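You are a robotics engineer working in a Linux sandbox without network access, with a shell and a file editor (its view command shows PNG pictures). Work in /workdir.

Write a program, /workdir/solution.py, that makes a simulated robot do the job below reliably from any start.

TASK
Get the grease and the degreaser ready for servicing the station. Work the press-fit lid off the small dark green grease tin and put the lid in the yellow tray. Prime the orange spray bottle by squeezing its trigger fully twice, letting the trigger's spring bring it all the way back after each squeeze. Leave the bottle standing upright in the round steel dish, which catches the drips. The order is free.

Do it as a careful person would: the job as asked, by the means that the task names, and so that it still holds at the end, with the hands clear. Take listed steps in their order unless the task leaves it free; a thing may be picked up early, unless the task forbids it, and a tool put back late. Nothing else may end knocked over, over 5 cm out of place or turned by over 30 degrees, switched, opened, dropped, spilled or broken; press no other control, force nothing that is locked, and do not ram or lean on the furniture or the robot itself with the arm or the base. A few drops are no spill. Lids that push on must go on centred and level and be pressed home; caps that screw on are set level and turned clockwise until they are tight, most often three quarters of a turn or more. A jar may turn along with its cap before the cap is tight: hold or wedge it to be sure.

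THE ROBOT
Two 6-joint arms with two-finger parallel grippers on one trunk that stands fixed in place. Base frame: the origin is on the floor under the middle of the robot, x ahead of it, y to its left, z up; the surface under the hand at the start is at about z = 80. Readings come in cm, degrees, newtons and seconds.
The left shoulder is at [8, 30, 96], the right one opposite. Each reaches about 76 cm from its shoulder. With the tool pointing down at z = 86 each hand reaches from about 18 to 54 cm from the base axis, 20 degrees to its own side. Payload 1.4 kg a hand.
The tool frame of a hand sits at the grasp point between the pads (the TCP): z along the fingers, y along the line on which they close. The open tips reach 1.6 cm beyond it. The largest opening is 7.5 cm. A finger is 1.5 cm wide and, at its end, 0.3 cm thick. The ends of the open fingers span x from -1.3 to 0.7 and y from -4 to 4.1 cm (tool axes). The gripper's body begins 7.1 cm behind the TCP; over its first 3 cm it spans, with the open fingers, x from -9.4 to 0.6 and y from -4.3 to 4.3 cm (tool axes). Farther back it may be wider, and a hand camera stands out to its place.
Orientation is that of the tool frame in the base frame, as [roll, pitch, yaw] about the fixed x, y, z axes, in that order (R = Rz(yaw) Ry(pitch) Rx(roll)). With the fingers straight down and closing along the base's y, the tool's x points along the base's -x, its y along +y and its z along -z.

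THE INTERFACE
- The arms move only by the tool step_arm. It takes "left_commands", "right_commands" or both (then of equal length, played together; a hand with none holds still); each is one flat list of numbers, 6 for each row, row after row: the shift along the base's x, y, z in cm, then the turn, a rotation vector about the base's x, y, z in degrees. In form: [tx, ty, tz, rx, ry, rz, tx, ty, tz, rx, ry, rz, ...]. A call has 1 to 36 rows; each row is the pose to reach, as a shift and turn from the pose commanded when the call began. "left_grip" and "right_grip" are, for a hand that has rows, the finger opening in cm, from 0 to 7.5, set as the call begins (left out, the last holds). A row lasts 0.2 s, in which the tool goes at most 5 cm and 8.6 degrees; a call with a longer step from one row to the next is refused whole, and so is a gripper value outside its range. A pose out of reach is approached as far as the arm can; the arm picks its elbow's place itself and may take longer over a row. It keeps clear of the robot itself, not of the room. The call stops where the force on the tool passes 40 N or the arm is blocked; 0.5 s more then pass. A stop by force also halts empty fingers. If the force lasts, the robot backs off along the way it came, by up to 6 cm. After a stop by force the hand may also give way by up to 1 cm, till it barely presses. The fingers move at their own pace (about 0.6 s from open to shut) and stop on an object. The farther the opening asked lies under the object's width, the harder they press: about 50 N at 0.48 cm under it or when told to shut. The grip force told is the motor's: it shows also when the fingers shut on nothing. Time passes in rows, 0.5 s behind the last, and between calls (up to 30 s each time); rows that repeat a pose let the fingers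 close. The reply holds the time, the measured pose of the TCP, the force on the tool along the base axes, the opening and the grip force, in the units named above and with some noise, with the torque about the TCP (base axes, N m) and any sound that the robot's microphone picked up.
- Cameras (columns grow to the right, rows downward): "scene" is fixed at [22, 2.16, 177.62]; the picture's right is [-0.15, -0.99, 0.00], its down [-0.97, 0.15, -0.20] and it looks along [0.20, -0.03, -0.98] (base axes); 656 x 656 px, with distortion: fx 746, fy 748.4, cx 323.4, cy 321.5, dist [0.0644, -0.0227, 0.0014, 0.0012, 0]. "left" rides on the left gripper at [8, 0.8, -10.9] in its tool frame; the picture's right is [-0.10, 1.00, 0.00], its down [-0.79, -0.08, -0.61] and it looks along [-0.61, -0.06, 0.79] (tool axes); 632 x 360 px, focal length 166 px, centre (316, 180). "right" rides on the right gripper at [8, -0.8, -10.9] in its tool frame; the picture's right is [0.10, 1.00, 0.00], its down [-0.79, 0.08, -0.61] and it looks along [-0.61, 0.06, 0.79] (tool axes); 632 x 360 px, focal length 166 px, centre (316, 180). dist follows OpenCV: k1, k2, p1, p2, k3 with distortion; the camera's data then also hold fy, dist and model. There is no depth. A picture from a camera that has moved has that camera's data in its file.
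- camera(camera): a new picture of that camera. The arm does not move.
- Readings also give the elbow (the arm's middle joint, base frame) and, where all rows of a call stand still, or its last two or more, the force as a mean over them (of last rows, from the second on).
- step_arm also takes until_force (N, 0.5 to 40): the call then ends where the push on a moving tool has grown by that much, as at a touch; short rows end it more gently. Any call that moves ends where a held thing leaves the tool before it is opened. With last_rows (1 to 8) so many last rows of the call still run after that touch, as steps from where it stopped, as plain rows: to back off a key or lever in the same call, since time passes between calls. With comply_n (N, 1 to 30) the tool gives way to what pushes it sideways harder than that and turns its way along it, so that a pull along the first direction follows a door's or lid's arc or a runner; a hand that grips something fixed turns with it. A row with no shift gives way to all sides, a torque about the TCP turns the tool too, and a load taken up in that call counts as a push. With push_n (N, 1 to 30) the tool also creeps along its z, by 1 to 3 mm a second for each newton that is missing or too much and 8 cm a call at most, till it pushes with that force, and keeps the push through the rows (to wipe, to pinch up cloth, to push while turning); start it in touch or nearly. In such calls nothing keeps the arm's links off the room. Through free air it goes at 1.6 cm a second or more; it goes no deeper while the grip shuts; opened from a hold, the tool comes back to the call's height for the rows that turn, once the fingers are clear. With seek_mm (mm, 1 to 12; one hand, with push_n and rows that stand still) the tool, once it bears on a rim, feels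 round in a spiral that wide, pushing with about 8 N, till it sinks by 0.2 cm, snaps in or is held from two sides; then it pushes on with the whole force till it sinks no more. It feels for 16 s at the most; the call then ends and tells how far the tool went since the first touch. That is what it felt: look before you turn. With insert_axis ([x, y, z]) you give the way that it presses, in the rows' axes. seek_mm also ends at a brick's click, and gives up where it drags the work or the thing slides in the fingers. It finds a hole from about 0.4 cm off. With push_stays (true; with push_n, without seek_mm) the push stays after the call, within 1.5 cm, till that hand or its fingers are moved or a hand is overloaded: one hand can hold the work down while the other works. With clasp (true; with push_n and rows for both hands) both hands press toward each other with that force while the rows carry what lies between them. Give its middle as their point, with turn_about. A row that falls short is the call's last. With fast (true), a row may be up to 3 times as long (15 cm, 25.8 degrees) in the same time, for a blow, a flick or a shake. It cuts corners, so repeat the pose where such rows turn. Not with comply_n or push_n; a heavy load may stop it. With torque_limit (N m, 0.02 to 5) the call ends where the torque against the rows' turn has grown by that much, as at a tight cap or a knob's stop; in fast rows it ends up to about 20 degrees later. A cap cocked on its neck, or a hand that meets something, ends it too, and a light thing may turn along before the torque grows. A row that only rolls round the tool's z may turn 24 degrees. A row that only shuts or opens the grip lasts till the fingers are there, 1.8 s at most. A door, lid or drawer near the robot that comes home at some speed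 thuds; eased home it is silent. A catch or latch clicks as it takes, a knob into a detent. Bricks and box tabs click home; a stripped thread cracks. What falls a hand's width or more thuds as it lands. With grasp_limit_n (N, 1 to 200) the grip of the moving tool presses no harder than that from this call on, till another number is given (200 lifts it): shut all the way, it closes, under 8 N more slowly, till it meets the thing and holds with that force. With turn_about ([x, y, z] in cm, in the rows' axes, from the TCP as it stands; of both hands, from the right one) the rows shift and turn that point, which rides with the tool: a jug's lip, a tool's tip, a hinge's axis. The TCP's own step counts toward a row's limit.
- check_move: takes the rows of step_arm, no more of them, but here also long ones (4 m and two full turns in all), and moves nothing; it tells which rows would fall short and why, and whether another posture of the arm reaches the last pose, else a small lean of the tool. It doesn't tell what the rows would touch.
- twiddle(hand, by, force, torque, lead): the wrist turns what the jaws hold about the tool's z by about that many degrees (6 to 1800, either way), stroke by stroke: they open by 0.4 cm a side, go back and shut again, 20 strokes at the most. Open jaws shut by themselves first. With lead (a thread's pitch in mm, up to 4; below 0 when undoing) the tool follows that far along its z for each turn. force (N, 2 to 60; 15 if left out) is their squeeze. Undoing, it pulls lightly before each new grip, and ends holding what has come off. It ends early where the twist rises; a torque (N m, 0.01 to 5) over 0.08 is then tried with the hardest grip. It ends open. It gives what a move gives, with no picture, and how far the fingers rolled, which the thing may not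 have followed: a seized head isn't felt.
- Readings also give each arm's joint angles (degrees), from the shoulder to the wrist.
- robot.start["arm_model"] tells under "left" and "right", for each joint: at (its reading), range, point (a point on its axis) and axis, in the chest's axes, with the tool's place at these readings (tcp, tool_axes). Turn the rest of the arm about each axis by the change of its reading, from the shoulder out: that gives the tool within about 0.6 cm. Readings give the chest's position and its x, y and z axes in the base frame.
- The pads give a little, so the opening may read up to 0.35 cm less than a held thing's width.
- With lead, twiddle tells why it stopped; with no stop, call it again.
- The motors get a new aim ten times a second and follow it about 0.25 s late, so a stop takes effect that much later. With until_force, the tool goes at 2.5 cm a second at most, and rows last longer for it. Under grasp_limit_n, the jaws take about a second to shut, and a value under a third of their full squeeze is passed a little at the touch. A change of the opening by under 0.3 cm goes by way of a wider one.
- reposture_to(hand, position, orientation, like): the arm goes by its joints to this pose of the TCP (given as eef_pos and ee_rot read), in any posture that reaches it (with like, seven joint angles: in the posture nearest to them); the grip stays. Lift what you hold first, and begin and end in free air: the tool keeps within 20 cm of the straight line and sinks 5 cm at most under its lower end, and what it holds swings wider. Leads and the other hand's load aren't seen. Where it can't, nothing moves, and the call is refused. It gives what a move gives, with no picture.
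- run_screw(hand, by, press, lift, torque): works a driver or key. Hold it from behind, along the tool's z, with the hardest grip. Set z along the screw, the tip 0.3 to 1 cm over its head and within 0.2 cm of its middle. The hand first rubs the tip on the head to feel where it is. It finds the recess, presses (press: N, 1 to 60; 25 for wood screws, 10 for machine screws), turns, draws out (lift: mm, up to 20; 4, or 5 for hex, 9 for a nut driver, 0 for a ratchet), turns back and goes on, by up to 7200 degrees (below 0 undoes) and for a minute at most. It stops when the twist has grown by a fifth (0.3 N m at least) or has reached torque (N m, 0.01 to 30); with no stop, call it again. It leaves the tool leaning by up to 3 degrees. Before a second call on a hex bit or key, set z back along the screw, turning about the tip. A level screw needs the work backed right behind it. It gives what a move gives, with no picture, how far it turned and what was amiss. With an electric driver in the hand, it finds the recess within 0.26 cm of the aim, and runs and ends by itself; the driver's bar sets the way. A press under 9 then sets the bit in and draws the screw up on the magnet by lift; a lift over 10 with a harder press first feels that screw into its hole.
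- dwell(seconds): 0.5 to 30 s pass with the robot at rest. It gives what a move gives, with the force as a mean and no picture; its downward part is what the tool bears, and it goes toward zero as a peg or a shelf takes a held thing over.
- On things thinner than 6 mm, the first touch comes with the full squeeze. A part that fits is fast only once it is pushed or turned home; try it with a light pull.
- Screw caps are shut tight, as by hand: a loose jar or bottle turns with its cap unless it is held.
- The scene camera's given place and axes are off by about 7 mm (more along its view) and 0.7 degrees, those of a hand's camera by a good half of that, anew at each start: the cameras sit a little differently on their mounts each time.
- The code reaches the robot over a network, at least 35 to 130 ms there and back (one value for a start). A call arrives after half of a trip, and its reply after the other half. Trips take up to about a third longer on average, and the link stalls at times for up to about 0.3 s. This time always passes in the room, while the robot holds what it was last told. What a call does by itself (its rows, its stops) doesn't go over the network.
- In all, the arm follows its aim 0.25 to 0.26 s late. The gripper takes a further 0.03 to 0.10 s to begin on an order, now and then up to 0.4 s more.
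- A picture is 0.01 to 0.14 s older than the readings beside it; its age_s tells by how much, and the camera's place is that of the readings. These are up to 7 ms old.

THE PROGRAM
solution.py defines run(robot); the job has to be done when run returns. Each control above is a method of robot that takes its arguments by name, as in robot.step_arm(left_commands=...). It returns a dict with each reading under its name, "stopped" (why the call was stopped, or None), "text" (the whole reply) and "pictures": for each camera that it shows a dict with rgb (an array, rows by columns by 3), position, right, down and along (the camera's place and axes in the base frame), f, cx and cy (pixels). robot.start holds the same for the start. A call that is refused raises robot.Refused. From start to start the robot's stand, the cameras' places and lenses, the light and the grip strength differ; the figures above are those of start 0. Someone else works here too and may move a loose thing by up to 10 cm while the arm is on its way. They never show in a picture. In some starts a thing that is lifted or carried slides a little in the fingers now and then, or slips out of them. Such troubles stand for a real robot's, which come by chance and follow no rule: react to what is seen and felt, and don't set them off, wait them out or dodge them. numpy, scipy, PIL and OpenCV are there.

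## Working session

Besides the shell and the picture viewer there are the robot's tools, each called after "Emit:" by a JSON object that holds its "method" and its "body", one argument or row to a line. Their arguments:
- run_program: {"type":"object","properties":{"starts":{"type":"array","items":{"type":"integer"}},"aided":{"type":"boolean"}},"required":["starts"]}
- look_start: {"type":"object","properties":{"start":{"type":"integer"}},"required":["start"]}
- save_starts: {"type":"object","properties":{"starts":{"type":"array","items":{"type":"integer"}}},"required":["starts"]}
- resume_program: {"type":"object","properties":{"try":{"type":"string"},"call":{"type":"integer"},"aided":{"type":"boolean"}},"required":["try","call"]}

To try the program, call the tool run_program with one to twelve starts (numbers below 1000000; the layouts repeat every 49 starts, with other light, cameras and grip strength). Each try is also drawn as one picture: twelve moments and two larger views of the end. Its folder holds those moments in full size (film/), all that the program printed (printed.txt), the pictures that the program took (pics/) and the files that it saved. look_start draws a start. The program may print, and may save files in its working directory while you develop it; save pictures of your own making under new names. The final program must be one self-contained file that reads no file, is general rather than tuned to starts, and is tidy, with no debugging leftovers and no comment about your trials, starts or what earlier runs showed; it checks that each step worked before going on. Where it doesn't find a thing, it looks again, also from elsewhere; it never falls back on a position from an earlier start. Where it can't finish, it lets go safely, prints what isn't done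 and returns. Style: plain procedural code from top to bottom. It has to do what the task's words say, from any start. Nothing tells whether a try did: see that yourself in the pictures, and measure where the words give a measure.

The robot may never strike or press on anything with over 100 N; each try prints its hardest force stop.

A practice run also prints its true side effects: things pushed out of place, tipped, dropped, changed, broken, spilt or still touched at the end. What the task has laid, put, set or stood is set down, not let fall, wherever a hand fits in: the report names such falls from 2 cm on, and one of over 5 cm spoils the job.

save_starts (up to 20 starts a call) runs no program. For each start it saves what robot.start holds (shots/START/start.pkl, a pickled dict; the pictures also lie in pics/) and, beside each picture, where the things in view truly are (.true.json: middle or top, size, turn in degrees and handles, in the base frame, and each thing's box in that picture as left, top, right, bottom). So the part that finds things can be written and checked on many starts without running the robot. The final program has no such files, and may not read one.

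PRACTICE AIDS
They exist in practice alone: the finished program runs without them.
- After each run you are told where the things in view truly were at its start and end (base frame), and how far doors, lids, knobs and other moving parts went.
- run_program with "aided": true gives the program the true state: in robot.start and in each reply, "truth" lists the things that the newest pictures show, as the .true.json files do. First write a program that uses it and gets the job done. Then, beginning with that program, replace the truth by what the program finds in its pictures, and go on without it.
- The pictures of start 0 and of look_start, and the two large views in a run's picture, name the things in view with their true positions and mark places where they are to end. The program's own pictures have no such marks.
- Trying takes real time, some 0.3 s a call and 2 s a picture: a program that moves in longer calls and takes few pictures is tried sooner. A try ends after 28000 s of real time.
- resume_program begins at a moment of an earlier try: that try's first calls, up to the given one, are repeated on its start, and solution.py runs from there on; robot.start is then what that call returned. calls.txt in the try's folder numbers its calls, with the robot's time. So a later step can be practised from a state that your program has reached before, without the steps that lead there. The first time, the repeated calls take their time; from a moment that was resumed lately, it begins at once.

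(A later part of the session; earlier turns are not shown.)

```bash
cd /workdir/dev; cat c_main.py
```

```text
# Finding things

SHOULDER = {"left": np.array([6.0, 30.0, 0.0]), "right": np.array([6.0, -30.0, 0.0])}
PARK = {"left": ([31, 34, 99], facing(0, 25)), "right": ([33, -34, 100], facing(0, 80))}
LOOKOUT = {"left": ([30, 14, 104], facing(-15, 10)), "right": ([27, -18, 106], facing(10, 10))}
CANS = {"tin": TIN, "open tin": OPEN_TIN, "lid": LID}

# What has been done, where the things in the hands are to be put down, and how the two arms' readings differ.
known = {"squeezes": 0, "opened": False, "arm offset": (np.zeros(3), np.eye(3))}


def bearing(hand, place):
    return np.degrees(np.arctan2(*(place - SHOULDER[hand])[1::-1]))


def distance(hand, place):
    return np.linalg.norm((place - SHOULDER[hand])[:2])


def apart(one, other):
    return np.linalg.norm(one[:2] - other[:2])


def park(robot, hand):
    place, rot = pose(hand)
    if np.linalg.norm(place - PARK[hand][0]) > 4:
        if hand == "right" and place[1] > -28:
            move(robot, hand, [min(place[0], 33), place[1] - 3, max(place[2], 99)], rot)
        move(robot, hand, *PARK[hand])


def find(cam, thing, near=(45, 0), within=99):
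    """The pose of a thing on the bench, or None."""
    if thing == "bottle":
        finds, least = [found for floor in (0, DISH_FLOOR)
                        for found in find_coloured(cam, "orange", BOTTLE, range(0, 360, 15), WHITE_HEAD, 6, floor)
                        if (apart(found[1], known["dish"]) < 7) == (floor > 0)], 0.65
    elif thing == "tray":
        finds, least = find_coloured(cam, "yellow", TRAY, range(-45, 45, 15)), 0.3
    elif thing == "dish":
        finds, least = [find_dish(cam, near, within)], 0.3
    elif thing == "open tin":
        finds, least = find_coloured(cam, "tan", GREASE), 0.6
    elif thing == "lid":
        finds, least = [found for found in find_coloured(cam, "green", LID)
                        if apart(found[1], known["open tin"]) > 3.5 and apart(found[1], known["tray"][0]) < 28], 0.7
    else:
        finds, least = find_coloured(cam, "green", TIN), 0.7
    print(f'find#{len(LOG)-1}',thing,*['%.2f %s %s'%f for f in finds],truth({'bottle':'degreaser bottle','tin':'grease tin','open tin':'grease tin','lid':'grease tin lid','tray':'reject tray','dish':'steel parts dish'}[thing])) #DBG
    finds = [found for found in finds if found[0] > least and apart(found[1], near) < within]
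    if not finds:
        return None
    _, place, yaw = max(finds, key=lambda found: found[0])
    return place, turn(yaw * UP)


def survey(robot, thing):
    """Find a thing with the scene camera; failing that, look again past parked arms, then with their cameras."""
    found = find(look(robot, "scene"), thing)
    if found is None:
        for hand in PARK:
            park(robot, hand)
        found = find(look(robot, "scene"), thing)
    for hand in LOOKOUT:
        if found is None:
            settle(robot, hand, *LOOKOUT[hand], within=1)
            found = find(look(robot, hand), thing)
            park(robot, hand)
    if found is None:
        raise Trouble(f"the {thing} was not found")
    return found


def see(robot, hand, thing, place, rot, half=1.5, lean=2, needed=True):
    """A thing's pose by a hand's camera, within half of the expected one, which stands if none is needed."""
    cam, least = look(robot, hand), 0.45
    if thing == "bottle":
        fit = fit_coloured(cam, "orange", BOTTLE, place, rot, [half] * 3, blades(hand), WHITE_HEAD, (0, -12, 12))
    elif thing == "tray":
        fit = fit_coloured(cam, "yellow", TRAY, place, rot, (half, half, 2), blades(hand), (), (0, -25, 25))
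    else:
        other = [(blade - carried(name)[0]) @ carried(name)[1]
                 for name in cargo if name != hand and cargo[name] == thing for blade in blades(name)]
        fit = fit_can(cam, CANS[thing], place, rot, half, lean, blades(hand), other)
        least = 0.45 if np.linalg.norm(fit[1] - place) < 1 else 0.6
    p,r=pose(hand); s_,p_,r_=fit; LOG[-1][1]['fit']=({'bottle':BOTTLE,'tray':TRAY,**CANS}[thing],p_,r_) #DBG
    print(f'see#{len(LOG)-1} t',now['time_s'],hand[0],thing,p_,r_[:2,2]*57,'%.0f'%np.degrees(np.arctan2(r_[1,0],r_[0,0])),'| %.2f'%s_,'d %.1f'%np.linalg.norm(p_-place),'tip',r_.T@(p+1.6*r[:,2]-p_),'w',opening(hand),*[truth(n) for n in {'bottle':['degreaser bottle','degreaser bottle trigger'],'tin':['grease tin'],'open tin':['grease tin'],'lid':['grease tin lid'],'tray':['reject tray']}[thing]]) #DBG
    if fit[0] >= least:
        return fit[1:]
    if needed:
        raise Trouble(f"the {hand} camera did not find the {thing} where it was expected")
    return place, rot


def check_hold(robot, hand):
    """Look at the thing in a hand and note its hold anew, but for a twist, which hardly shows; gives its slide."""
    expected = carried(hand)
    place, rot = see(robot, hand, cargo[hand], *expected, half=2, lean=4, needed=False)
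    note_hold(hand, cargo[hand], place, rot @ turn(spin_between(rot, expected[1]) @ rot[:, 2] * UP))
    return np.linalg.norm(place - expected[0])


def carry(robot, hand, place, rot, within=0.4, pace=1.5):
    """Bring the thing in a hand to a pose, making up for slides."""
    for _ in range(3):
        settle(robot, hand, *pose_for(hand, place, rot), within=within, pace=pace)
        if check_hold(robot, hand) < 0.6:
            break


# The bottle

# A grasp on the bottle: the tips how far to the nozzle's side, how high and how far past its middle, and how far
# the fingers point down. Pointing down keeps the loaded wrist off its stop, but brings the blades near the head.
COLLAR = 0.1, 14.65, 0.95, 6
TRIGGER = 1.65, 14.85, 0.85, 0
CARRY_HEIGHT = 7


def bottle_grasp(place, rot, grasp, back):
    along, height, depth, dip = grasp
    way = rot[:, 1] * np.sign(rot[:, 1] @ (place - SHOULDER["right"]))
    tool = np.c_[-rot[:, 2], np.cross(rot[:, 2], way), way] @ turn([0, dip, 0])
    return place + along * rot[:, 0] + height * rot[:, 2] + depth * way - (1.6 + back) * tool[:, 2], tool


def reach_bottle(robot, spot, rot, grasp, width):
    """Bring the open fingers round the bottle's neck in stages, checking by camera at each.

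    Gives the bottle's place as the scene camera last saw it, and its pose as the right hand saw it untouched.
    """
    for _ in range(3):
        move(robot, "right", *bottle_grasp(spot, rot, grasp, 11), width=width)
        before, (spot, rot) = spot, survey(robot, "bottle")
        if np.linalg.norm(spot - before) < 1:
            break
    place, rot = see(robot, "right", "bottle", spot, rot, half=4)
    for back, within in ((4, 0.8), (2.4, 0.3), (1.1, 0.3), (0, 0.3)):
        if back > 2:
            tool = bottle_grasp(place, rot, grasp, back)[1]
        for _ in range(4):
            settle(robot, "right", bottle_grasp(place, rot, grasp, back)[0], tool, pace=0.6 + back / 2)
            place, rot = see(robot, "right", "bottle", place, rot)
            miss = (bottle_grasp(place, rot, grasp, back)[0] - pose("right")[0]) @ tool
            if np.linalg.norm(miss * [0.8, 1, 0.5]) < within:
                break
        if back > 2:
            standing = place, rot
    return spot, *standing


def centre_on_bottle(robot, place, rot, grasp):
    """Shift the open fingers till they touch neither the bottle's neck nor its head, dipping them as they go down."""
    for _ in range(5):
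        place, rot = see(robot, "right", "bottle", place, rot, needed=False)
        here, tool = pose("right")
        down, aside, _ = (bottle_grasp(place, rot, grasp, 0)[0] - here) @ tool
        if abs(down) < 0.35 and abs(aside) < 0.25:
            break
        shift(robot, "right", tool @ [down, aside, 0], 4 * max(down - 0.4, 0) * tool[:, 1], pace=0.4)
    return place, rot


def heave_bottle(robot, place, rot):
    """Carry the bottle in few brisk moves: the arm trails so far under it that a slow finish counts as blocked."""
    for _ in range(4):
        if np.linalg.norm(carried("right")[0] - place) > 1.2:
            move(robot, "right", *pose_for("right", place, rot), pace=1.5)
            check_hold(robot, "right")


def set_bottle_down(robot):
    """Lower the bottle, hand its weight over before the fingers open, and draw back."""
    goal, rot = known["bottle"]
    heave_bottle(robot, np.r_[goal[:2], carried("right")[0][2]], rot)
    for lean in (0, 3, 6, 9, 12):  # where the wrist meets its stop, the bottle has to come down leaning away
        here, turned = pose("right")
        place, tool = pose_for("right", goal, turn(lean * turned[:, 1]) @ rot)
        lowered = np.r_[place - here, spin_between(turned, tool)]
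        relieved = lowered + known["empty lag"] - lag("right")
        if shift(robot, "right", relieved[:3], relieved[3:], via=[lowered - [0, 0, 0.5, 0, 0, 0]], pace=0.6):
            break
    borne = lag("right") - known["empty lag"]
    if borne[2] > 1.2:
        shift(robot, "right", -borne[:3], -borne[3:], pace=0.4)
    check_hold(robot, "right")
    place, rot = carried("right")
    for width in (opening("right") + 0.35, 4.2):
        release(robot, "right", width)
        place, rot = centre_on_bottle(robot, place, rot, COLLAR)
    withdraw(robot, "right", 10)


def dish_has_moved(robot):
    """Look for the dish, which the arm may partly hide, and follow it if it clearly shows at another place."""
    cam = look(robot, "scene")
    value = blur(cam["rgb"], 0.7).max(2)
    hand_or_bottle = (value < 0.5 * np.percentile(value, 75)) | colour_mask(cam, "orange")
    stays, moved = find_dish(cam, known["dish"], 1), find_dish(cam, known["dish"], 13, hand_or_bottle)
    print('watch %.2f %.2f'%(stays[0],moved[0]),moved[1],truth('steel parts dish')) #DBG
    if moved[0] < max(0.28, stays[0] + 0.06):
        return False
    known["dish"] = moved[1]
    return True


def hover_over_dish(robot, offset, rot):
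    """Carry the bottle over the dish, checking that the dish stays put; gives the place on its floor to stand it.

    The offset leads from a place as the scene camera sees it to that place as the right hand sees it.
    """
    lead = -0.8 * rot[:, 0] * [1, 1, 0]  # squeezing draws the bottle back by this
    for _ in range(3):
        goal = known["dish"] + offset + lead
        heave_bottle(robot, goal + CARRY_HEIGHT * UP, rot)
        if not dish_has_moved(robot):
            break
    return goal + DISH_FLOOR * UP


def stand_bottle_in_dish(robot):
    known["dish"], _ = survey(robot, "dish")
    spot, rot = survey(robot, "bottle")
    if apart(spot, known["dish"]) < 3.5:
        return True
    spot, place, rot = reach_bottle(robot, spot, rot, COLLAR, 4.2)
    grip(robot, "right", 0, grasp_limit_n=40, rest=5)
    show('right','grip') #DBG
    if not 2.3 < opening("right") < 3.7:
        raise Trouble("the fingers missed the bottle's collar")
    known["bottle"], known["empty lag"] = (place, rot), lag("right")
    note_hold("right", "bottle", place, rot)
    check_hold(robot, "right")
    for height in (1.5, 3):
        move(robot, "right", *pose_for("right", place + height * UP, rot), pace=1)
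    heave_bottle(robot, place + CARRY_HEIGHT * UP, rot)
    dish_has_moved(robot)
    known["bottle"] = hover_over_dish(robot, place - spot, rot), rot
    set_bottle_down(robot)
    park(robot, "right")
    return False


def prime_bottle(robot):
    if known["squeezes"] >= 2:
        return True
    known["dish"], _ = survey(robot, "dish")
    _, place, rot = reach_bottle(robot, *survey(robot, "bottle"), TRIGGER, 7.5)
    while known["squeezes"] < 2:
        grip(robot, "right", 6.7)
        shift(robot, "right", -0.5 * rot[:, 0], pace=0.1, rest=3, width=0, grasp_limit_n=30)
        show('right','squeeze') #DBG
        full = "click" in now["text"] or 4.1 < opening("right") < 5.1
        known["squeezes"] += full
        see(robot, "right", "bottle", place, rot, needed=False) #DBG
        for width in (5.7, 6.2, 6.8, 7.5):
            shift(robot, "right", 0.2 * rot[:, 0], width=width)
        place, rot = centre_on_bottle(robot, place, rot, TRIGGER)
        if not full:
            raise Trouble("the trigger did not go all the way in")
    withdraw(robot, "right", 10)
    park(robot, "right")
    return False


# The tin

# A grasp on the tin or the lid: heading and tilt in its frame, the tips' height, and how far they pass its axis.
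BY_THE_BODY = 90, 96, 1.3, 0.5
TOP_GRIP = 3.95
HAND_OVER_WIDTH = 6.0  # opened wider, the left fingers would touch the right hand


def by_the_top(height=TOP_GRIP):
    return 0, known["tilt"], height, 0


def can_grasp(place, rot, grasp, back=0):
    heading, tilt, height, depth = grasp
    tool = rot @ facing(heading, tilt)
    return place + height * rot[:, 2] - (1.6 - depth + back) * tool[:, 2], tool


def take_can(robot, hand, thing, place, rot, grasp, width, needed=True):
    """Close in on the tin or the lid in stages, checking by camera at each, and grip it."""
    settle(robot, hand, *can_grasp(place, rot, grasp, 7.5), within=1, width=width)
    place, _ = see(robot, hand, thing, place, rot, half=3.5, lean=5, needed=needed)
    for back, within, half, lean in ((4.5, 0.6, 1.5, 5), (2, 0.35, 1, 2), (0, 0.3, 1, 2)):
        for _ in range(4):
            settle(robot, hand, *can_grasp(place, rot, grasp, back), pace=1)
            place, rot = see(robot, hand, thing, place, rot, half, lean, needed)
            if np.linalg.norm(can_grasp(place, rot, grasp, back)[0] - pose(hand)[0]) < within:
                break
    grip(robot, hand, 0, grasp_limit_n=40, rest=5)
    show(hand,'grip') #DBG
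    if not 4.0 < opening(hand) < 4.9:
        raise Trouble(f"the {hand} fingers missed the {thing}")
    note_hold(hand, thing, *see(robot, hand, thing, place, rot, half=1, needed=False))


def tilt_to_reach(place):
    return np.clip(20 + 2.2 * (distance("left", place) - 51), 20, 50)


def pick_up(robot, thing, spot, heading, height=TOP_GRIP):
    """Lift the tin or the lid just off the bench with the left hand."""
    known["tilt"] = tilt_to_reach(spot)
    take_can(robot, "left", thing, spot, turn(heading * UP), by_the_top(height), 7.5)
    place, rot = carried("left")
    known["bench for left"] = place[2]
    if thing != "lid":
        known["left home"] = place + known.setdefault("tin's spot", spot) - spot, rot
    move(robot, "left", *pose_for("left", place + 1.5 * UP, rot), pace=0.8)


def meeting_pose(home, rot, dish):
    """A pose low over the bench that both arms reach, leaning so that the right camera clears the bench."""
    def cost(place):
        excess = [distance("left", place) - 49, distance("right", place) - 64, 27 - (place - dish)[1]]
        return np.linalg.norm(place - home) + 5 * np.maximum(excess, 0).sum()

    place = min(home + grid((14, 14, 0), 1), key=cost)
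    return place + 4.5 * UP, rot @ turn([-30, 0, 0]) @ turn([0, min(known["tilt"] - 32, 0), 0])


def tin_for_left():
    """The pose of the tin in the right hand, as the left arm's readings would have it."""
    place, rot = carried("right")
    return place + known["arm offset"][0], known["arm offset"][1] @ rot


def pull_lid_off(robot):
    """With the body in the right hand, draw the lid off along the tin's axis with the left."""
    check_hold(robot, "left")
    (place, rot), (there, turned) = carried("left"), carried("right")
    known["arm offset"] = place - there, rot @ turned.T
    tips = (pose("left")[0] + 1.6 * pose("left")[1][:, 2] - place) @ rot
    if abs(tips[0]) > 1.4 or tips[2] > 4.7:  # the tin has slid too far for a good hold on its lid
        release(robot, "left", HAND_OVER_WIDTH)
        withdraw(robot, "left", 6)
        take_can(robot, "left", "tin", *tin_for_left(), by_the_top(), HAND_OVER_WIDTH)
    for hand in cargo:
        grip(robot, hand, 0, grasp_limit_n=200)
    commanded, level = dict(aims), {hand: pose(hand)[1] for hand in cargo}
    for pulled in range(18):
        for hand, way in (("left", rot[:, 2]), ("right", np.zeros(3))):
            shift(robot, hand, way, 0.7 * spin_between(pose(hand)[1], level[hand]), pace=0.5)
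        place, turned = carried("left")
        gap = (place - tin_for_left()[0]) @ rot[:, 2]
        print('   gap %.2f'%gap,now['left_force'],opening('left'),opening('right')) #DBG
        if gap > (3.5 if pulled < 12 else 2):
            note_hold("left", "lid", place + LID_SEAT * turned[:, 2], turned)
            cargo["right"], known["opened"] = "open tin", True
            return
    for hand, (place, turned) in commanded.items():
        shift(robot, hand, place - aims[hand][0], spin_between(aims[hand][1], turned), pace=1)
    raise Trouble("the lid did not come off")


def lay_lid_down(robot, needed=True):
    """Lower the lid into the tray till the fingertips are at its floor, and leave it there."""
    tray, rot = known["tray"]
    tool = facing(bearing("left", tray), max(min(known["tilt"], 42), tilt_to_reach(tray)))
    for _ in range(3):
        settle(robot, "left", tray + 10 * UP, tool, within=1.2, pace=2)
        before = tray
        known["tray"] = tray, rot = see(robot, "left", "tray", tray, rot, half=12, needed=needed)
        if apart(tray, before) < 3:
            break
    for height, within in ((3, 0.6), (TRAY_FLOOR + 0.4, 0.35)):
        tips = np.r_[tray[:2], known["bench for left"] + height]
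        settle(robot, "left", tips - 1.6 * tool[:, 2], tool, within=within, pace=1)
    show('left','lid down'); look(robot,'left'); print(truth('grease tin lid')) #DBG
    release(robot, "left", 5.9)
    for rise in (4, 10):
        move(robot, "left", pose("left")[0] + rise * UP, tool, pace=rise / 3)


def put_tin_back(robot):
    """Stand the tin that the left hand holds at its home."""
    home, rot = known["left home"]
    carry(robot, "left", home + 1.5 * UP, rot, pace=1)
    settle(robot, "left", *pose_for("left", home - 0.1 * UP, rot), within=0.3, pace=0.5)
    show('left','tin down'); look(robot,'left'); print(truth('grease tin')) #DBG
    release(robot, "left", 5.4, 7)
    withdraw(robot, "left", 8)
    park(robot, "left")


def hand_tin_back(robot):
    """Pass the tin to the left hand, which can get down to the bench with it held upright."""
    check_hold(robot, "right")
    take_can(robot, "left", cargo["right"], *tin_for_left(), by_the_top(), HAND_OVER_WIDTH, needed=False)
    release(robot, "right", 5.2, 7.5)
    withdraw(robot, "right", 9)
    park(robot, "right")


def open_tin(robot):
    if known["opened"] or find(look(robot, "scene"), "open tin"):
        return True
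    known["tray"] = survey(robot, "tray")
    dish, _ = survey(robot, "dish")
    spot, _ = survey(robot, "tin")
    heading = (bearing("left", spot) + bearing("right", spot) - 90) / 2
    move(robot, "right", [30, -14, 98], facing(45, 70), width=7.5)
    pick_up(robot, "tin", spot, heading)
    place, rot = meeting_pose(*known["left home"], dish)
    move(robot, "left", *pose_for("left", np.r_[place[:2], carried("left")[0][2]], carried("left")[1]), pace=1.5)
    carry(robot, "left", place, rot, pace=1)
    take_can(robot, "right", "tin", *carried("left"), BY_THE_BODY, 7.5)
    place, rot = pose("right")
    pull_lid_off(robot)
    show('right','popped'); look(robot,'right'); print(truth('grease tin')) #DBG
    move(robot, "right", place - 3 * rot[:, 2], rot, pace=1)
    lay_lid_down(robot)
    settle(robot, "right", place, rot, within=1, pace=1)
    hand_tin_back(robot)
    put_tin_back(robot)
    return False


def put_lid_in_tray(robot):
    known["open tin"], _ = survey(robot, "open tin")
    known["tray"] = survey(robot, "tray")
    spot, _ = survey(robot, "lid")
    if apart(spot, known["tray"][0]) < 4.3:
        return True
    pick_up(robot, "lid", spot, bearing("left", spot), 0.35)
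    lay_lid_down(robot)
    park(robot, "left")
    return False


def return_tin(robot):
    spot, _ = survey(robot, "open tin")
    if apart(spot, known.setdefault("tin's spot", spot)) < 3:
        return True
    pick_up(robot, "open tin", spot, bearing("left", spot), 3)
    put_tin_back(robot)
    return False


# The job

# Each step, with the one that has to be done before it. The bottle goes first: it stands in the right hand's way.
STEPS = [("stand the bottle in the dish", stand_bottle_in_dish, None),
         ("squeeze the trigger twice", prime_bottle, stand_bottle_in_dish),
         ("take the lid off the tin", open_tin, stand_bottle_in_dish),
         ("put the lid in the tray", put_lid_in_tray, open_tin),
         ("leave the tin standing in its place", return_tin, open_tin)]


def clear_empty_hands(robot):
    for hand in PARK:
        if hand not in cargo and np.linalg.norm(pose(hand)[0] - PARK[hand][0]) > 4:
            if opening(hand) > 1.2:
                release(robot, hand, min(1.3 * opening(hand), 7.5))
            withdraw(robot, hand, 9)
            park(robot, hand)


def put_down_in_place(robot):
    if cargo.get("right") == "bottle":
        set_bottle_down(robot)
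    if cargo.get("left") == "lid":
        lay_lid_down(robot, needed=False)
    if len(cargo) == 2:
        del cargo["right"]
        clear_empty_hands(robot)
    if "right" in cargo:
        hand_tin_back(robot)
    if "left" in cargo:
        put_tin_back(robot)


def put_down_here(robot):
    for hand in list(cargo):
        height = carried(hand)[0][2] - BENCH
        del cargo[hand]
        shift(robot, hand, -max(height - 0.5, 0) * UP, pace=0.5)


def let_go(robot):
    """After a mishap, put down whatever is still held and park both hands."""
    for put_down in 3 * [put_down_in_place] + 3 * [put_down_here]:
        try:
            clear_empty_hands(robot)
            put_down(robot)
            clear_empty_hands(robot)
            return
        except (Trouble, robot.Refused) as why:
            print("While letting go:", why)


def attempt(robot, step):
    """Repeat a step till it finds, on a fresh look, that its work is done."""
    for _ in range(5):
        try:
            if step(robot):
                return True
        except (Trouble, robot.Refused) as why:
            print("Starting a step anew:", why)
            dump(robot) #DBG
            let_go(robot)
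    return False


def get_ready(robot):
    """Calibrate the hands' cameras, against another background if need be, and park the hands."""
    for hand in PARK:
        if not calibrate(hand, robot.camera(camera=hand)["pictures"][hand]):
            settle(robot, hand, *LOOKOUT[hand], within=1, width=7.5)
            calibrate(hand, robot.camera(camera=hand)["pictures"][hand])
    move(robot, "left", *PARK["left"])
    move(robot, "right", [33, -34, 99], facing(0, 15))
    move(robot, "right", *PARK["right"])
    return True


def run(robot):
    now.update(robot.start)
    aims.update({hand: pose(hand) for hand in PARK})
    done = set()
    if attempt(robot, get_ready):
        for _ in range(2):  # the second round checks that everything still holds
            done = {None}
            for _, step, earlier in STEPS:
                if earlier in done and attempt(robot, step):
                    done.add(step)
    undone = [name for name, step, _ in STEPS if step not in done]
    print("Not done: " + "; ".join(undone) if undone else "The job is done.")
    dump() #DBG
```

```bash
cd /workdir/dev; cat a_vision.py
```

```text
"""Prime the spray bottle in the steel dish, and put the grease tin's lid in the yellow tray.

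The scene camera finds things roughly. Each hand then closes in by its own camera, fitting a model of
the thing to the picture. Lengths are in cm and angles in degrees; a pose is a place and a 3 x 3 turn.
"""
import re

import cv2
import numpy as np
from scipy.optimize import least_squares
from scipy.spatial.transform import Rotation

BENCH = 80.0
UP = np.array([0.0, 0.0, 1.0])


# Shapes

def turn(vector):
    return Rotation.from_rotvec(np.asarray(vector, float), degrees=True).as_matrix()


def ring(z, radius, other=None, squareness=2.0):
    angle = np.linspace(0, 2 * np.pi, 32, endpoint=False)
    c, s = np.cos(angle), np.sin(angle)
    size = (np.abs(c) ** squareness + np.abs(s) ** squareness) ** (-1 / squareness)
    return np.c_[radius * c * size, (other or radius) * s * size, np.full(32, z)]


def solid(*rings):
    return np.vstack([ring(*sizes) for sizes in rings])


def slab(profile, half_width):
    return np.array([[x, y, z] for x, z in profile for y in (-half_width, half_width)], float)


def grid(half, step):
    axes = [np.arange(-int(size / step), int(size / step) + 1) * step for size in half]
    return np.stack(np.meshgrid(*axes, indexing="ij"), -1).reshape(-1, len(half))


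# Each model is a list of convex parts, with its origin under its middle. The bottle sprays along its x.
BOTTLE = [solid((0.1, 3.8, 2.25, 2.55), (0.6, 4.11, 2.6, 2.55), (7.8, 4.11, 2.6, 2.55),
                (8.65, 3.88, 2.35, 2.55), (14.0, 1.31)),
          solid((13.8, 1.31), (16.6, 1.31)),
          solid((16.4, 1.6), (18.25, 1.6)),
          solid((18.0, 0.95), (20.0, 0.95)),
          slab([(4.4, 20.77), (5.75, 20.77), (5.75, 22.16), (4.4, 22.16)], 0.75),
          slab([(3.2, 20.3), (3.9, 20.3), (4.65, 17.45), (3.95, 17.45)], 0.55),
          slab([(4.65, 17.45), (3.95, 17.45), (3.73, 15.55), (4.33, 15.55)], 0.55)]
WHITE_HEAD = [slab([(-1.5, 19.8), (1.3, 19.8), (4.4, 20.5), (4.4, 22.5), (-1.5, 22.5)], 1.2),
              slab([(-1.5, 19.8), (-1.5, 22.5), (-2.8, 22), (-3.9, 19.2), (-3.2, 18.9)], 1.2)]
LID_SEAT = 4.3
LID = [solid((0, 2.35), (0.9, 2.35))]
OPEN_TIN = [solid((0, 2.25), (5, 2.25))]
TIN = OPEN_TIN + [LID[0] + LID_SEAT * UP]
TRAY = [slab([(-5.6, 0), (5.6, 0), (5.6, 1.2), (-5.6, 1.2)], 5.6)]
GREASE = [solid((4.3, 2.05), (4.5, 2.05))]
TRAY_FLOOR, DISH_FLOOR, DISH_RIM = 0.35, 1.4, 4.2


# Pictures

def project(cam, points):
    rel = np.asarray(points, float) - cam["position"]
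    depth = np.maximum(rel @ cam["along"], 0.5)
    x, y = rel @ cam["right"] / depth, rel @ cam["down"] / depth
    if "dist" in cam:
        k1, k2, p1, p2, k3 = cam["dist"]
        r2 = np.minimum(x * x + y * y, 1.0)
        gain = 1 + r2 * (k1 + r2 * (k2 + r2 * k3))
        x, y = (x * gain + 2 * p1 * x * y + p2 * (r2 + 2 * x * x),
                y * gain + 2 * p2 * x * y + p1 * (r2 + 2 * y * y))
    return np.stack([x * cam["f"] + cam["cx"] - 0.5, y * cam.get("fy", cam["f"]) + cam["cy"] - 0.5], -1)


def on_level(cam, pixel, z):
    """The point at height z that a pixel shows."""
    point = np.array([45.0, 0.0, z])
    for _ in range(8):
        at = project(cam, point + np.array([[0, 0, 0], [1, 0, 0], [0, 1, 0]]))
        point[:2] += np.clip(np.linalg.lstsq((at[1:] - at[0]).T, pixel - at[0], rcond=None)[0], -25, 25)
    return point


def sample(image, pixels):
    return cv2.remap(image, pixels[..., 0].astype("f4"), pixels[..., 1].astype("f4"), cv2.INTER_LINEAR)


def blur(image, sigma):
    return cv2.GaussianBlur(image.astype("f4"), (0, 0), sigma)


def colour_mask(cam, name):
    rgb = blur(cam["rgb"], 0.7)
    grey = rgb[::4, ::4].reshape(-1, 3)
    grey = grey[(grey.min(1) > 0.7 * grey.max(1)) & (grey.max(1) < 245) & (grey.max(1) > 40)]
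    rgb /= np.median(grey / grey.mean(1, keepdims=True), axis=0)
    hue, saturation, value = cv2.split(cv2.cvtColor(rgb / 255, cv2.COLOR_RGB2HSV))
    if name == "orange":
        return (hue > 10) & (hue < (44 if "dist" in cam else 41)) & (saturation > 0.4) & (value > 0.2)
    if name == "tan":
        return (hue > 30) & (hue < 62) & (saturation > 0.1) & (saturation < 0.5) & (value > 0.35)
    if name == "yellow":
        return (hue > 41) & (hue < 65) & (saturation > 0.4) & (value > 0.2)
    return (hue > 80) & (hue < 165) & (saturation * value > 0.018) & (saturation > 0.06)


def fine_detail(cam):
    """The picture's lightness without soft shadows."""
    grey = np.log(cam["rgb"].mean(2) + 20)
    return blur(grey - blur(grey, 3), 0.6)


def edge_field(image):
    """The direction across the edges as the cosine and sine of twice its angle, faded where they are weak."""
    gx, gy = cv2.Sobel(image, -1, 1, 0) / 8, cv2.Sobel(image, -1, 0, 1) / 8
    xx, yy, xy = (blur(product, 0.8) for product in (gx * gx, gy * gy, gx * gy))
    return np.dstack([xx - yy, 2 * xy]) / (xx + yy + 0.02 ** 2)[..., None]


def mask_edges(cam, mask, pixels, normals, reach):
    """Distance along each normal to the nearest place where the mask ends (NaN where it does not)."""
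    steps = np.arange(-reach - 2, reach + 2.01, 0.5)
    inside = sample(mask.astype("f4"), pixels[:, None] + steps[:, None] * normals[:, None]) > 0.5
    ends = inside[:, 3:-5] & inside[:, 1:-7] & ~inside[:, 4:-4] & ~inside[:, 7:-1]
    middles = steps[3:-5] + 0.25
    fine = middles[np.argmin(np.where(ends, np.abs(middles), 99), 1), None] + np.arange(-2.25, 2.3, 0.5)
    colours = sample(cam["rgb"].astype("f4"), pixels[:, None] + fine[..., None] * normals[:, None])
    change = np.linalg.norm(np.diff(colours, axis=1), axis=2) ** 2 + 1e-6
    return np.where(ends.any(1), (change * (fine[:, 1:] - 0.25)).sum(1) / change.sum(1), np.nan)


def dark_edges(light, pixels, normals, reach):
    """Distance along each normal to a sharp edge nearby, by preference from dark to light (NaN if none)."""
    steps = np.arange(-reach - 1, reach + 1.01, 0.5)
    track, beside = pixels[:, None] + steps[:, None] * normals[:, None], normals[:, None, ::-1] * [1, -1]
    colours = sum(sample(light, track + offset * beside) for offset in (-1.5, 0, 1.5)) / 3
    rise = colours[:, 2:] - colours[:, :-2]
    change = np.linalg.norm(rise, axis=2) * np.where(rise.sum(2) > 0, 1, 0.3)
    before, at, after, steps = change[:, :-2], change[:, 1:-1], change[:, 2:], steps[2:-2]
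    worth = ((at >= before) & (at > after) & (at > 0.05)) * np.sqrt(at) * np.exp(-(steps / reach) ** 2)
    best = np.arange(len(pixels)), worth.argmax(1)
    fine = 0.25 * (after - before)[best] / np.maximum((2 * at - before - after)[best], 1e-6)
    return np.where(worth[best] > 0, steps[best[1]] + fine, np.nan)


def hull_of(cam, points):
    return cv2.convexHull(project(cam, points).astype("f4"))[:, 0]


def depth_inside(hull, pixels):
    """How far each pixel lies inside a convex outline (below zero outside)."""
    edge = np.roll(hull, -1, 0) - hull
    inward = np.c_[-edge[:, 1], edge[:, 0]] / (np.linalg.norm(edge, axis=1, keepdims=True) + 1e-9)
    return ((pixels[:, None] - hull) * inward).sum(2).min(1)


def outline(cam, parts, place, rot, covers=()):
    """Model points on the outline of the parts that no cover hides, their pixels and outward normals."""
    hulls = [hull_of(cam, part @ rot.T + place) for part in parts]
    covers = [hull_of(cam, cover) for cover in covers]
    height, width = cam["rgb"].shape[:2]
    found = []
    for k, part in enumerate(parts):
        pixels = project(cam, part @ rot.T + place)
        order = cv2.convexHull(pixels.astype("f4"), returnPoints=False)[:, 0]
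        after = np.roll(order, -1)
        edge = pixels[after] - pixels[order]
        length = np.linalg.norm(edge, axis=1) + 1e-9
        way = np.r_[0, np.cumsum(length)]
        marks = np.linspace(0, way[-1], int(np.clip(way[-1] / 2, 8, 2000)), endpoint=False)
        side = np.searchsorted(way, marks, "right") - 1
        share = ((marks - way[side]) / length[side])[:, None]
        points = part[order[side]] * (1 - share) + part[after[side]] * share
        normals = np.c_[edge[side, 1], -edge[side, 0]] / length[side, None]
        rows = np.c_[points, project(cam, points @ rot.T + place), normals]
        rows = rows[(rows[:, 3:5] > 3).all(1) & (rows[:, 3:5] < [width - 4, height - 4]).all(1)]
        rows = rows[::1 + len(rows) // 130]
        for hull in hulls[:k] + hulls[k + 1:]:
            rows = rows[depth_inside(hull, rows[:, 3:5] + 0.7 * rows[:, 5:]) < 0]
        for hull in covers:
            rows = rows[depth_inside(hull, rows[:, 3:5]) < -2]
        found.append(rows)
    found = np.vstack(found)
    return found[:, :3], found[:, 3:5], found[:, 5:]


def can_outline(cam, parts, place, rot, covers):
    """The outline of a cylinder, and the near rim of the end that is in view."""
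    points, pixels, normals = outline(cam, parts, place, rot, covers)
    eye = (cam["position"] - place) @ rot[:, 2]
    hull = hull_of(cam, np.vstack(parts) @ rot.T + place)
    for end, outward in ((parts[0][:32], -1), (parts[-1][-32:], 1)):
        if outward * (eye - end[0, 2]) > 0:
            rim, at, out = outline(cam, [end], place, rot, covers)
            near = depth_inside(hull, at) > 1.5
            points, pixels, normals = np.r_[points, rim[near]], np.r_[pixels, at[near]], np.r_[normals, -out[near]]
    return points, pixels, normals


def spread_along(cam, trace, place, rot):
    """Points spread along a traced outline in the base frame, their normals, and the pixels to a cm there."""
    points, _, normals = trace(place, rot)
    if len(points) == 0:
        points, normals = np.zeros((1, 3)), np.zeros((1, 2))
    pick = np.linspace(0, len(points) - 1, 90).astype(int)
    points = points[pick] @ rot.T + place
    return points, normals[pick], cam["f"] / max((points.mean(0) - cam["position"]) @ cam["along"], 5)


def search(cam, mask, trace, place, rot, half, step, margin=0.5):
    """Try a grid of shifts; gives the score and the place where the outline best parts mask from background."""
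    points, normals, scale = spread_along(cam, trace, place, rot)
    out = margin * normals @ np.array([cam["right"], cam["down"]])
    soft, shifts = blur(mask, 0.35 * step * scale), grid(half, step)[:, None]
    drop = sample(soft, project(cam, points - out + shifts)) - sample(soft, project(cam, points + out + shifts))
    return drop.mean(1).max(), place + shifts[drop.mean(1).argmax(), 0]


def fit_outline(cam, trace, measure, place, rot, middle, lean, reaches, first_turn):
    """Shift a model and turn it about its middle till it lies on the edges; gives the share that fits and its pose."""
    def moved(change):
        turned = turn(change[3:]) @ rot
        return place + change[:3] + middle * (rot - turned)[:, 2], turned

    def misfit(change, points, normals, edges, soft):
        at, turned = moved(change)
        gaps = ((project(cam, points @ turned.T + at) - edges) * normals).sum(1)
        return np.r_[soft * np.sign(gaps) * np.sqrt(np.log1p((gaps / soft) ** 2)),
                     change[:3] / 2, 1.5 * change[3:] / lean]

    change = np.r_[0, 0, 0, first_turn].astype(float)
    for reach in reaches:
        points, pixels, normals = trace(*moved(change))
        offsets = measure(pixels, normals, reach) if len(points) else np.zeros(0)
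        hit = np.isfinite(offsets)
        if hit.sum() < 12:
            return 0.0, place, rot
        edges = pixels + normals * offsets[:, None]
        result = least_squares(misfit, change, x_scale=[1, 1, 1, 5, 5, 5], max_nfev=15,
                               args=(points[hit], normals[hit], edges[hit], reach / 4))
        change = result.x
    return np.exp(-(result.fun[:-6] / 0.7) ** 2).sum() / len(hit), *moved(change)


def fit_coloured(cam, colour, parts, place, rot, half, covers, own=(), yaws=(0,)):
    """Fit a model to a patch of colour near its expected pose; own parts of another colour hide it.

    The model keeps its turn about the vertical unless there are several yaws to start from.
    """
    mask = colour_mask(cam, colour)

    def trace(at, turned):
        return outline(cam, parts, at, turned, covers + [part @ turned.T + at for part in own])

    def measure(pixels, normals, reach):
        return mask_edges(cam, mask, pixels, normals, reach)

    _, place = search(cam, mask, trace, place, rot, half, 0.5)
    middle, lean, fits = np.vstack(parts)[:, 2].mean(), np.array([5, 5, 5 if len(yaws) > 1 else 0.05]), []
    for yaw in yaws:
        fit = 0.0, place, rot @ turn(yaw * UP)
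        for _ in range(3):
            fit = fit_outline(cam, trace, measure, *fit[1:], middle, lean, (12, 8, 5, 3, 2), np.zeros(3))
        fits.append(fit)
    return max(fits, key=lambda fit: fit[0])


def fit_can(cam, parts, place, rot, half, lean, covers, own=()):
    """Fit the tin or its lid by edges, because the glossy faces lose their colour when seen at a slant."""
    light = np.log(blur(cam["rgb"], 0.6) + 20)
    likeness = 0.5 * colour_mask(cam, "green") - light[..., 1] / 0.7
    field = edge_field(fine_detail(cam))

    def trace(at, turned):
        return can_outline(cam, parts, at, turned, covers + [part @ turned.T + at for part in own])

    def measure(pixels, normals, reach):
        return dark_edges(light, pixels, normals, reach)

    def likely_places(near, size, step, count):
        points, normals, scale = spread_along(cam, trace, near, rot)
        shifts = grid([size] * 3, step)
        at, out = project(cam, points + shifts[:, None]), 0.6 * step * scale * normals
        doubled = np.c_[normals[:, 0] ** 2 - normals[:, 1] ** 2, 2 * normals.prod(1)]
        soft = blur(likeness, 0.3 * step * scale)
        score = ((sample(blur(field, 0.3 * step * scale), at) * doubled).sum(2)
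                 + 0.5 * np.clip(sample(soft, at - out) - sample(soft, at + out), -0.3, 1)).mean(1)
        for _ in range(count):
            yield near + shifts[score.argmax()]
            score[np.abs(at - at[score.argmax()]).mean((1, 2)) < 0.4 * scale] = -9

    fits = [fit_outline(cam, trace, measure, fine, rot, parts[0][:, 2].mean(), lean, (5, 3, 2, 2), way * cam["right"])
            for rough in likely_places(place, half, 0.5, 3) for fine in likely_places(rough, 0.75, 0.25, 1)
            for way in (0, -1.4 * lean, 1.4 * lean)]
    return max(fits, key=lambda fit: fit[0])


def best_match(cam, mask, parts, place, yaws, half, own=(), lowest=0):
    """The (score, place, yaw) at which the outline of an upright model, above its lowest part, fits a mask best."""
    def trace(at, turned):
        points, pixels, normals = outline(cam, parts, at, turned, [part @ turned.T + at for part in own])
        high = points[:, 2] >= lowest
        found = [(points[high], pixels[high], normals[high])]
        if own:
            points, pixels, normals = outline(cam, own, at, turned)
            across = np.max([depth_inside(hull_of(cam, part @ turned.T + at), pixels + 2 * normals)
                             for part in parts], axis=0) > 2
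            found.append((points[across], pixels[across], -normals[across]))
        return [np.vstack(arrays) for arrays in zip(*found)]

    for step, margin in ((0.5, 0.5), (0.2, 0.3 if own else 0.5)):
        matches = [search(cam, mask, trace, place, turn(yaw * UP), (half, half, 0), step, margin) + (yaw,)
                   for yaw in yaws]
        score, place, yaw = max(matches, key=lambda match: match[0])
        half, yaws = 0.8, yaw + np.arange(-10, 11, 2) if len(yaws) > 1 else yaws
    return score, place, yaw


def find_coloured(cam, colour, parts, yaws=(0,), own=(), lowest=0, floor=0):
    """All patches of a colour that look like the model standing on the bench or a floor above it, as (score, place, yaw)."""
    mask = cv2.morphologyEx(colour_mask(cam, colour).astype("u1"), cv2.MORPH_CLOSE, np.ones((5, 5), "u1"))
    finds = []
    _, _, stats, middles = cv2.connectedComponentsWithStats(mask)
    for area, middle in zip(stats[1:, 4], middles[1:]):
        place = on_level(cam, middle, BENCH + floor + parts[0][:, 2].mean() + lowest / 2)
        place[2] = BENCH + floor
        size = cv2.contourArea(hull_of(cam, parts[0] + place))
        if 0.3 * size < area < 2.5 * size and 25 < place[0] < 75 and abs(place[1]) < 48:
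            finds.append(best_match(cam, mask, parts, place, yaws, 4, own, lowest))
    return finds


def find_dish(cam, near, within, hidden=False):
    """The place whose rim and floor circles run best along the picture's edges, as (score, place, yaw)."""
    x, y = np.meshgrid(20 + np.arange(256) / 4, -56 + np.arange(448) / 4, indexing="ij")
    down, across = np.mgrid[-34:35, -34:35] / 4
    radius, angle = np.hypot(down, across), 2 * np.arctan2(down, across)
    fine, score = fine_detail(cam), 0
    clear = cv2.erode(np.ones_like(fine) - hidden, np.ones((7, 7), "u1"))
    for height, size in ((DISH_RIM, 7.4), (0.2, 6.2)):
        pixels = project(cam, np.dstack([x, y, np.full_like(x, BENCH + height)]))
        field = edge_field(sample(fine, pixels)) * sample(clear, pixels)[..., None]
        band = np.exp(-((radius - size) / 0.2) ** 2)
        for part, wave in zip(cv2.split(field), (np.cos(angle), np.sin(angle))):
            score += cv2.filter2D(part, -1, band * wave / band.sum()) / 2
    score *= np.hypot(x - near[0], y - near[1]) < within
    best = np.unravel_index(score.argmax(), score.shape)
    return score[best], np.array([x[best], y[best], BENCH]), 0.0
```

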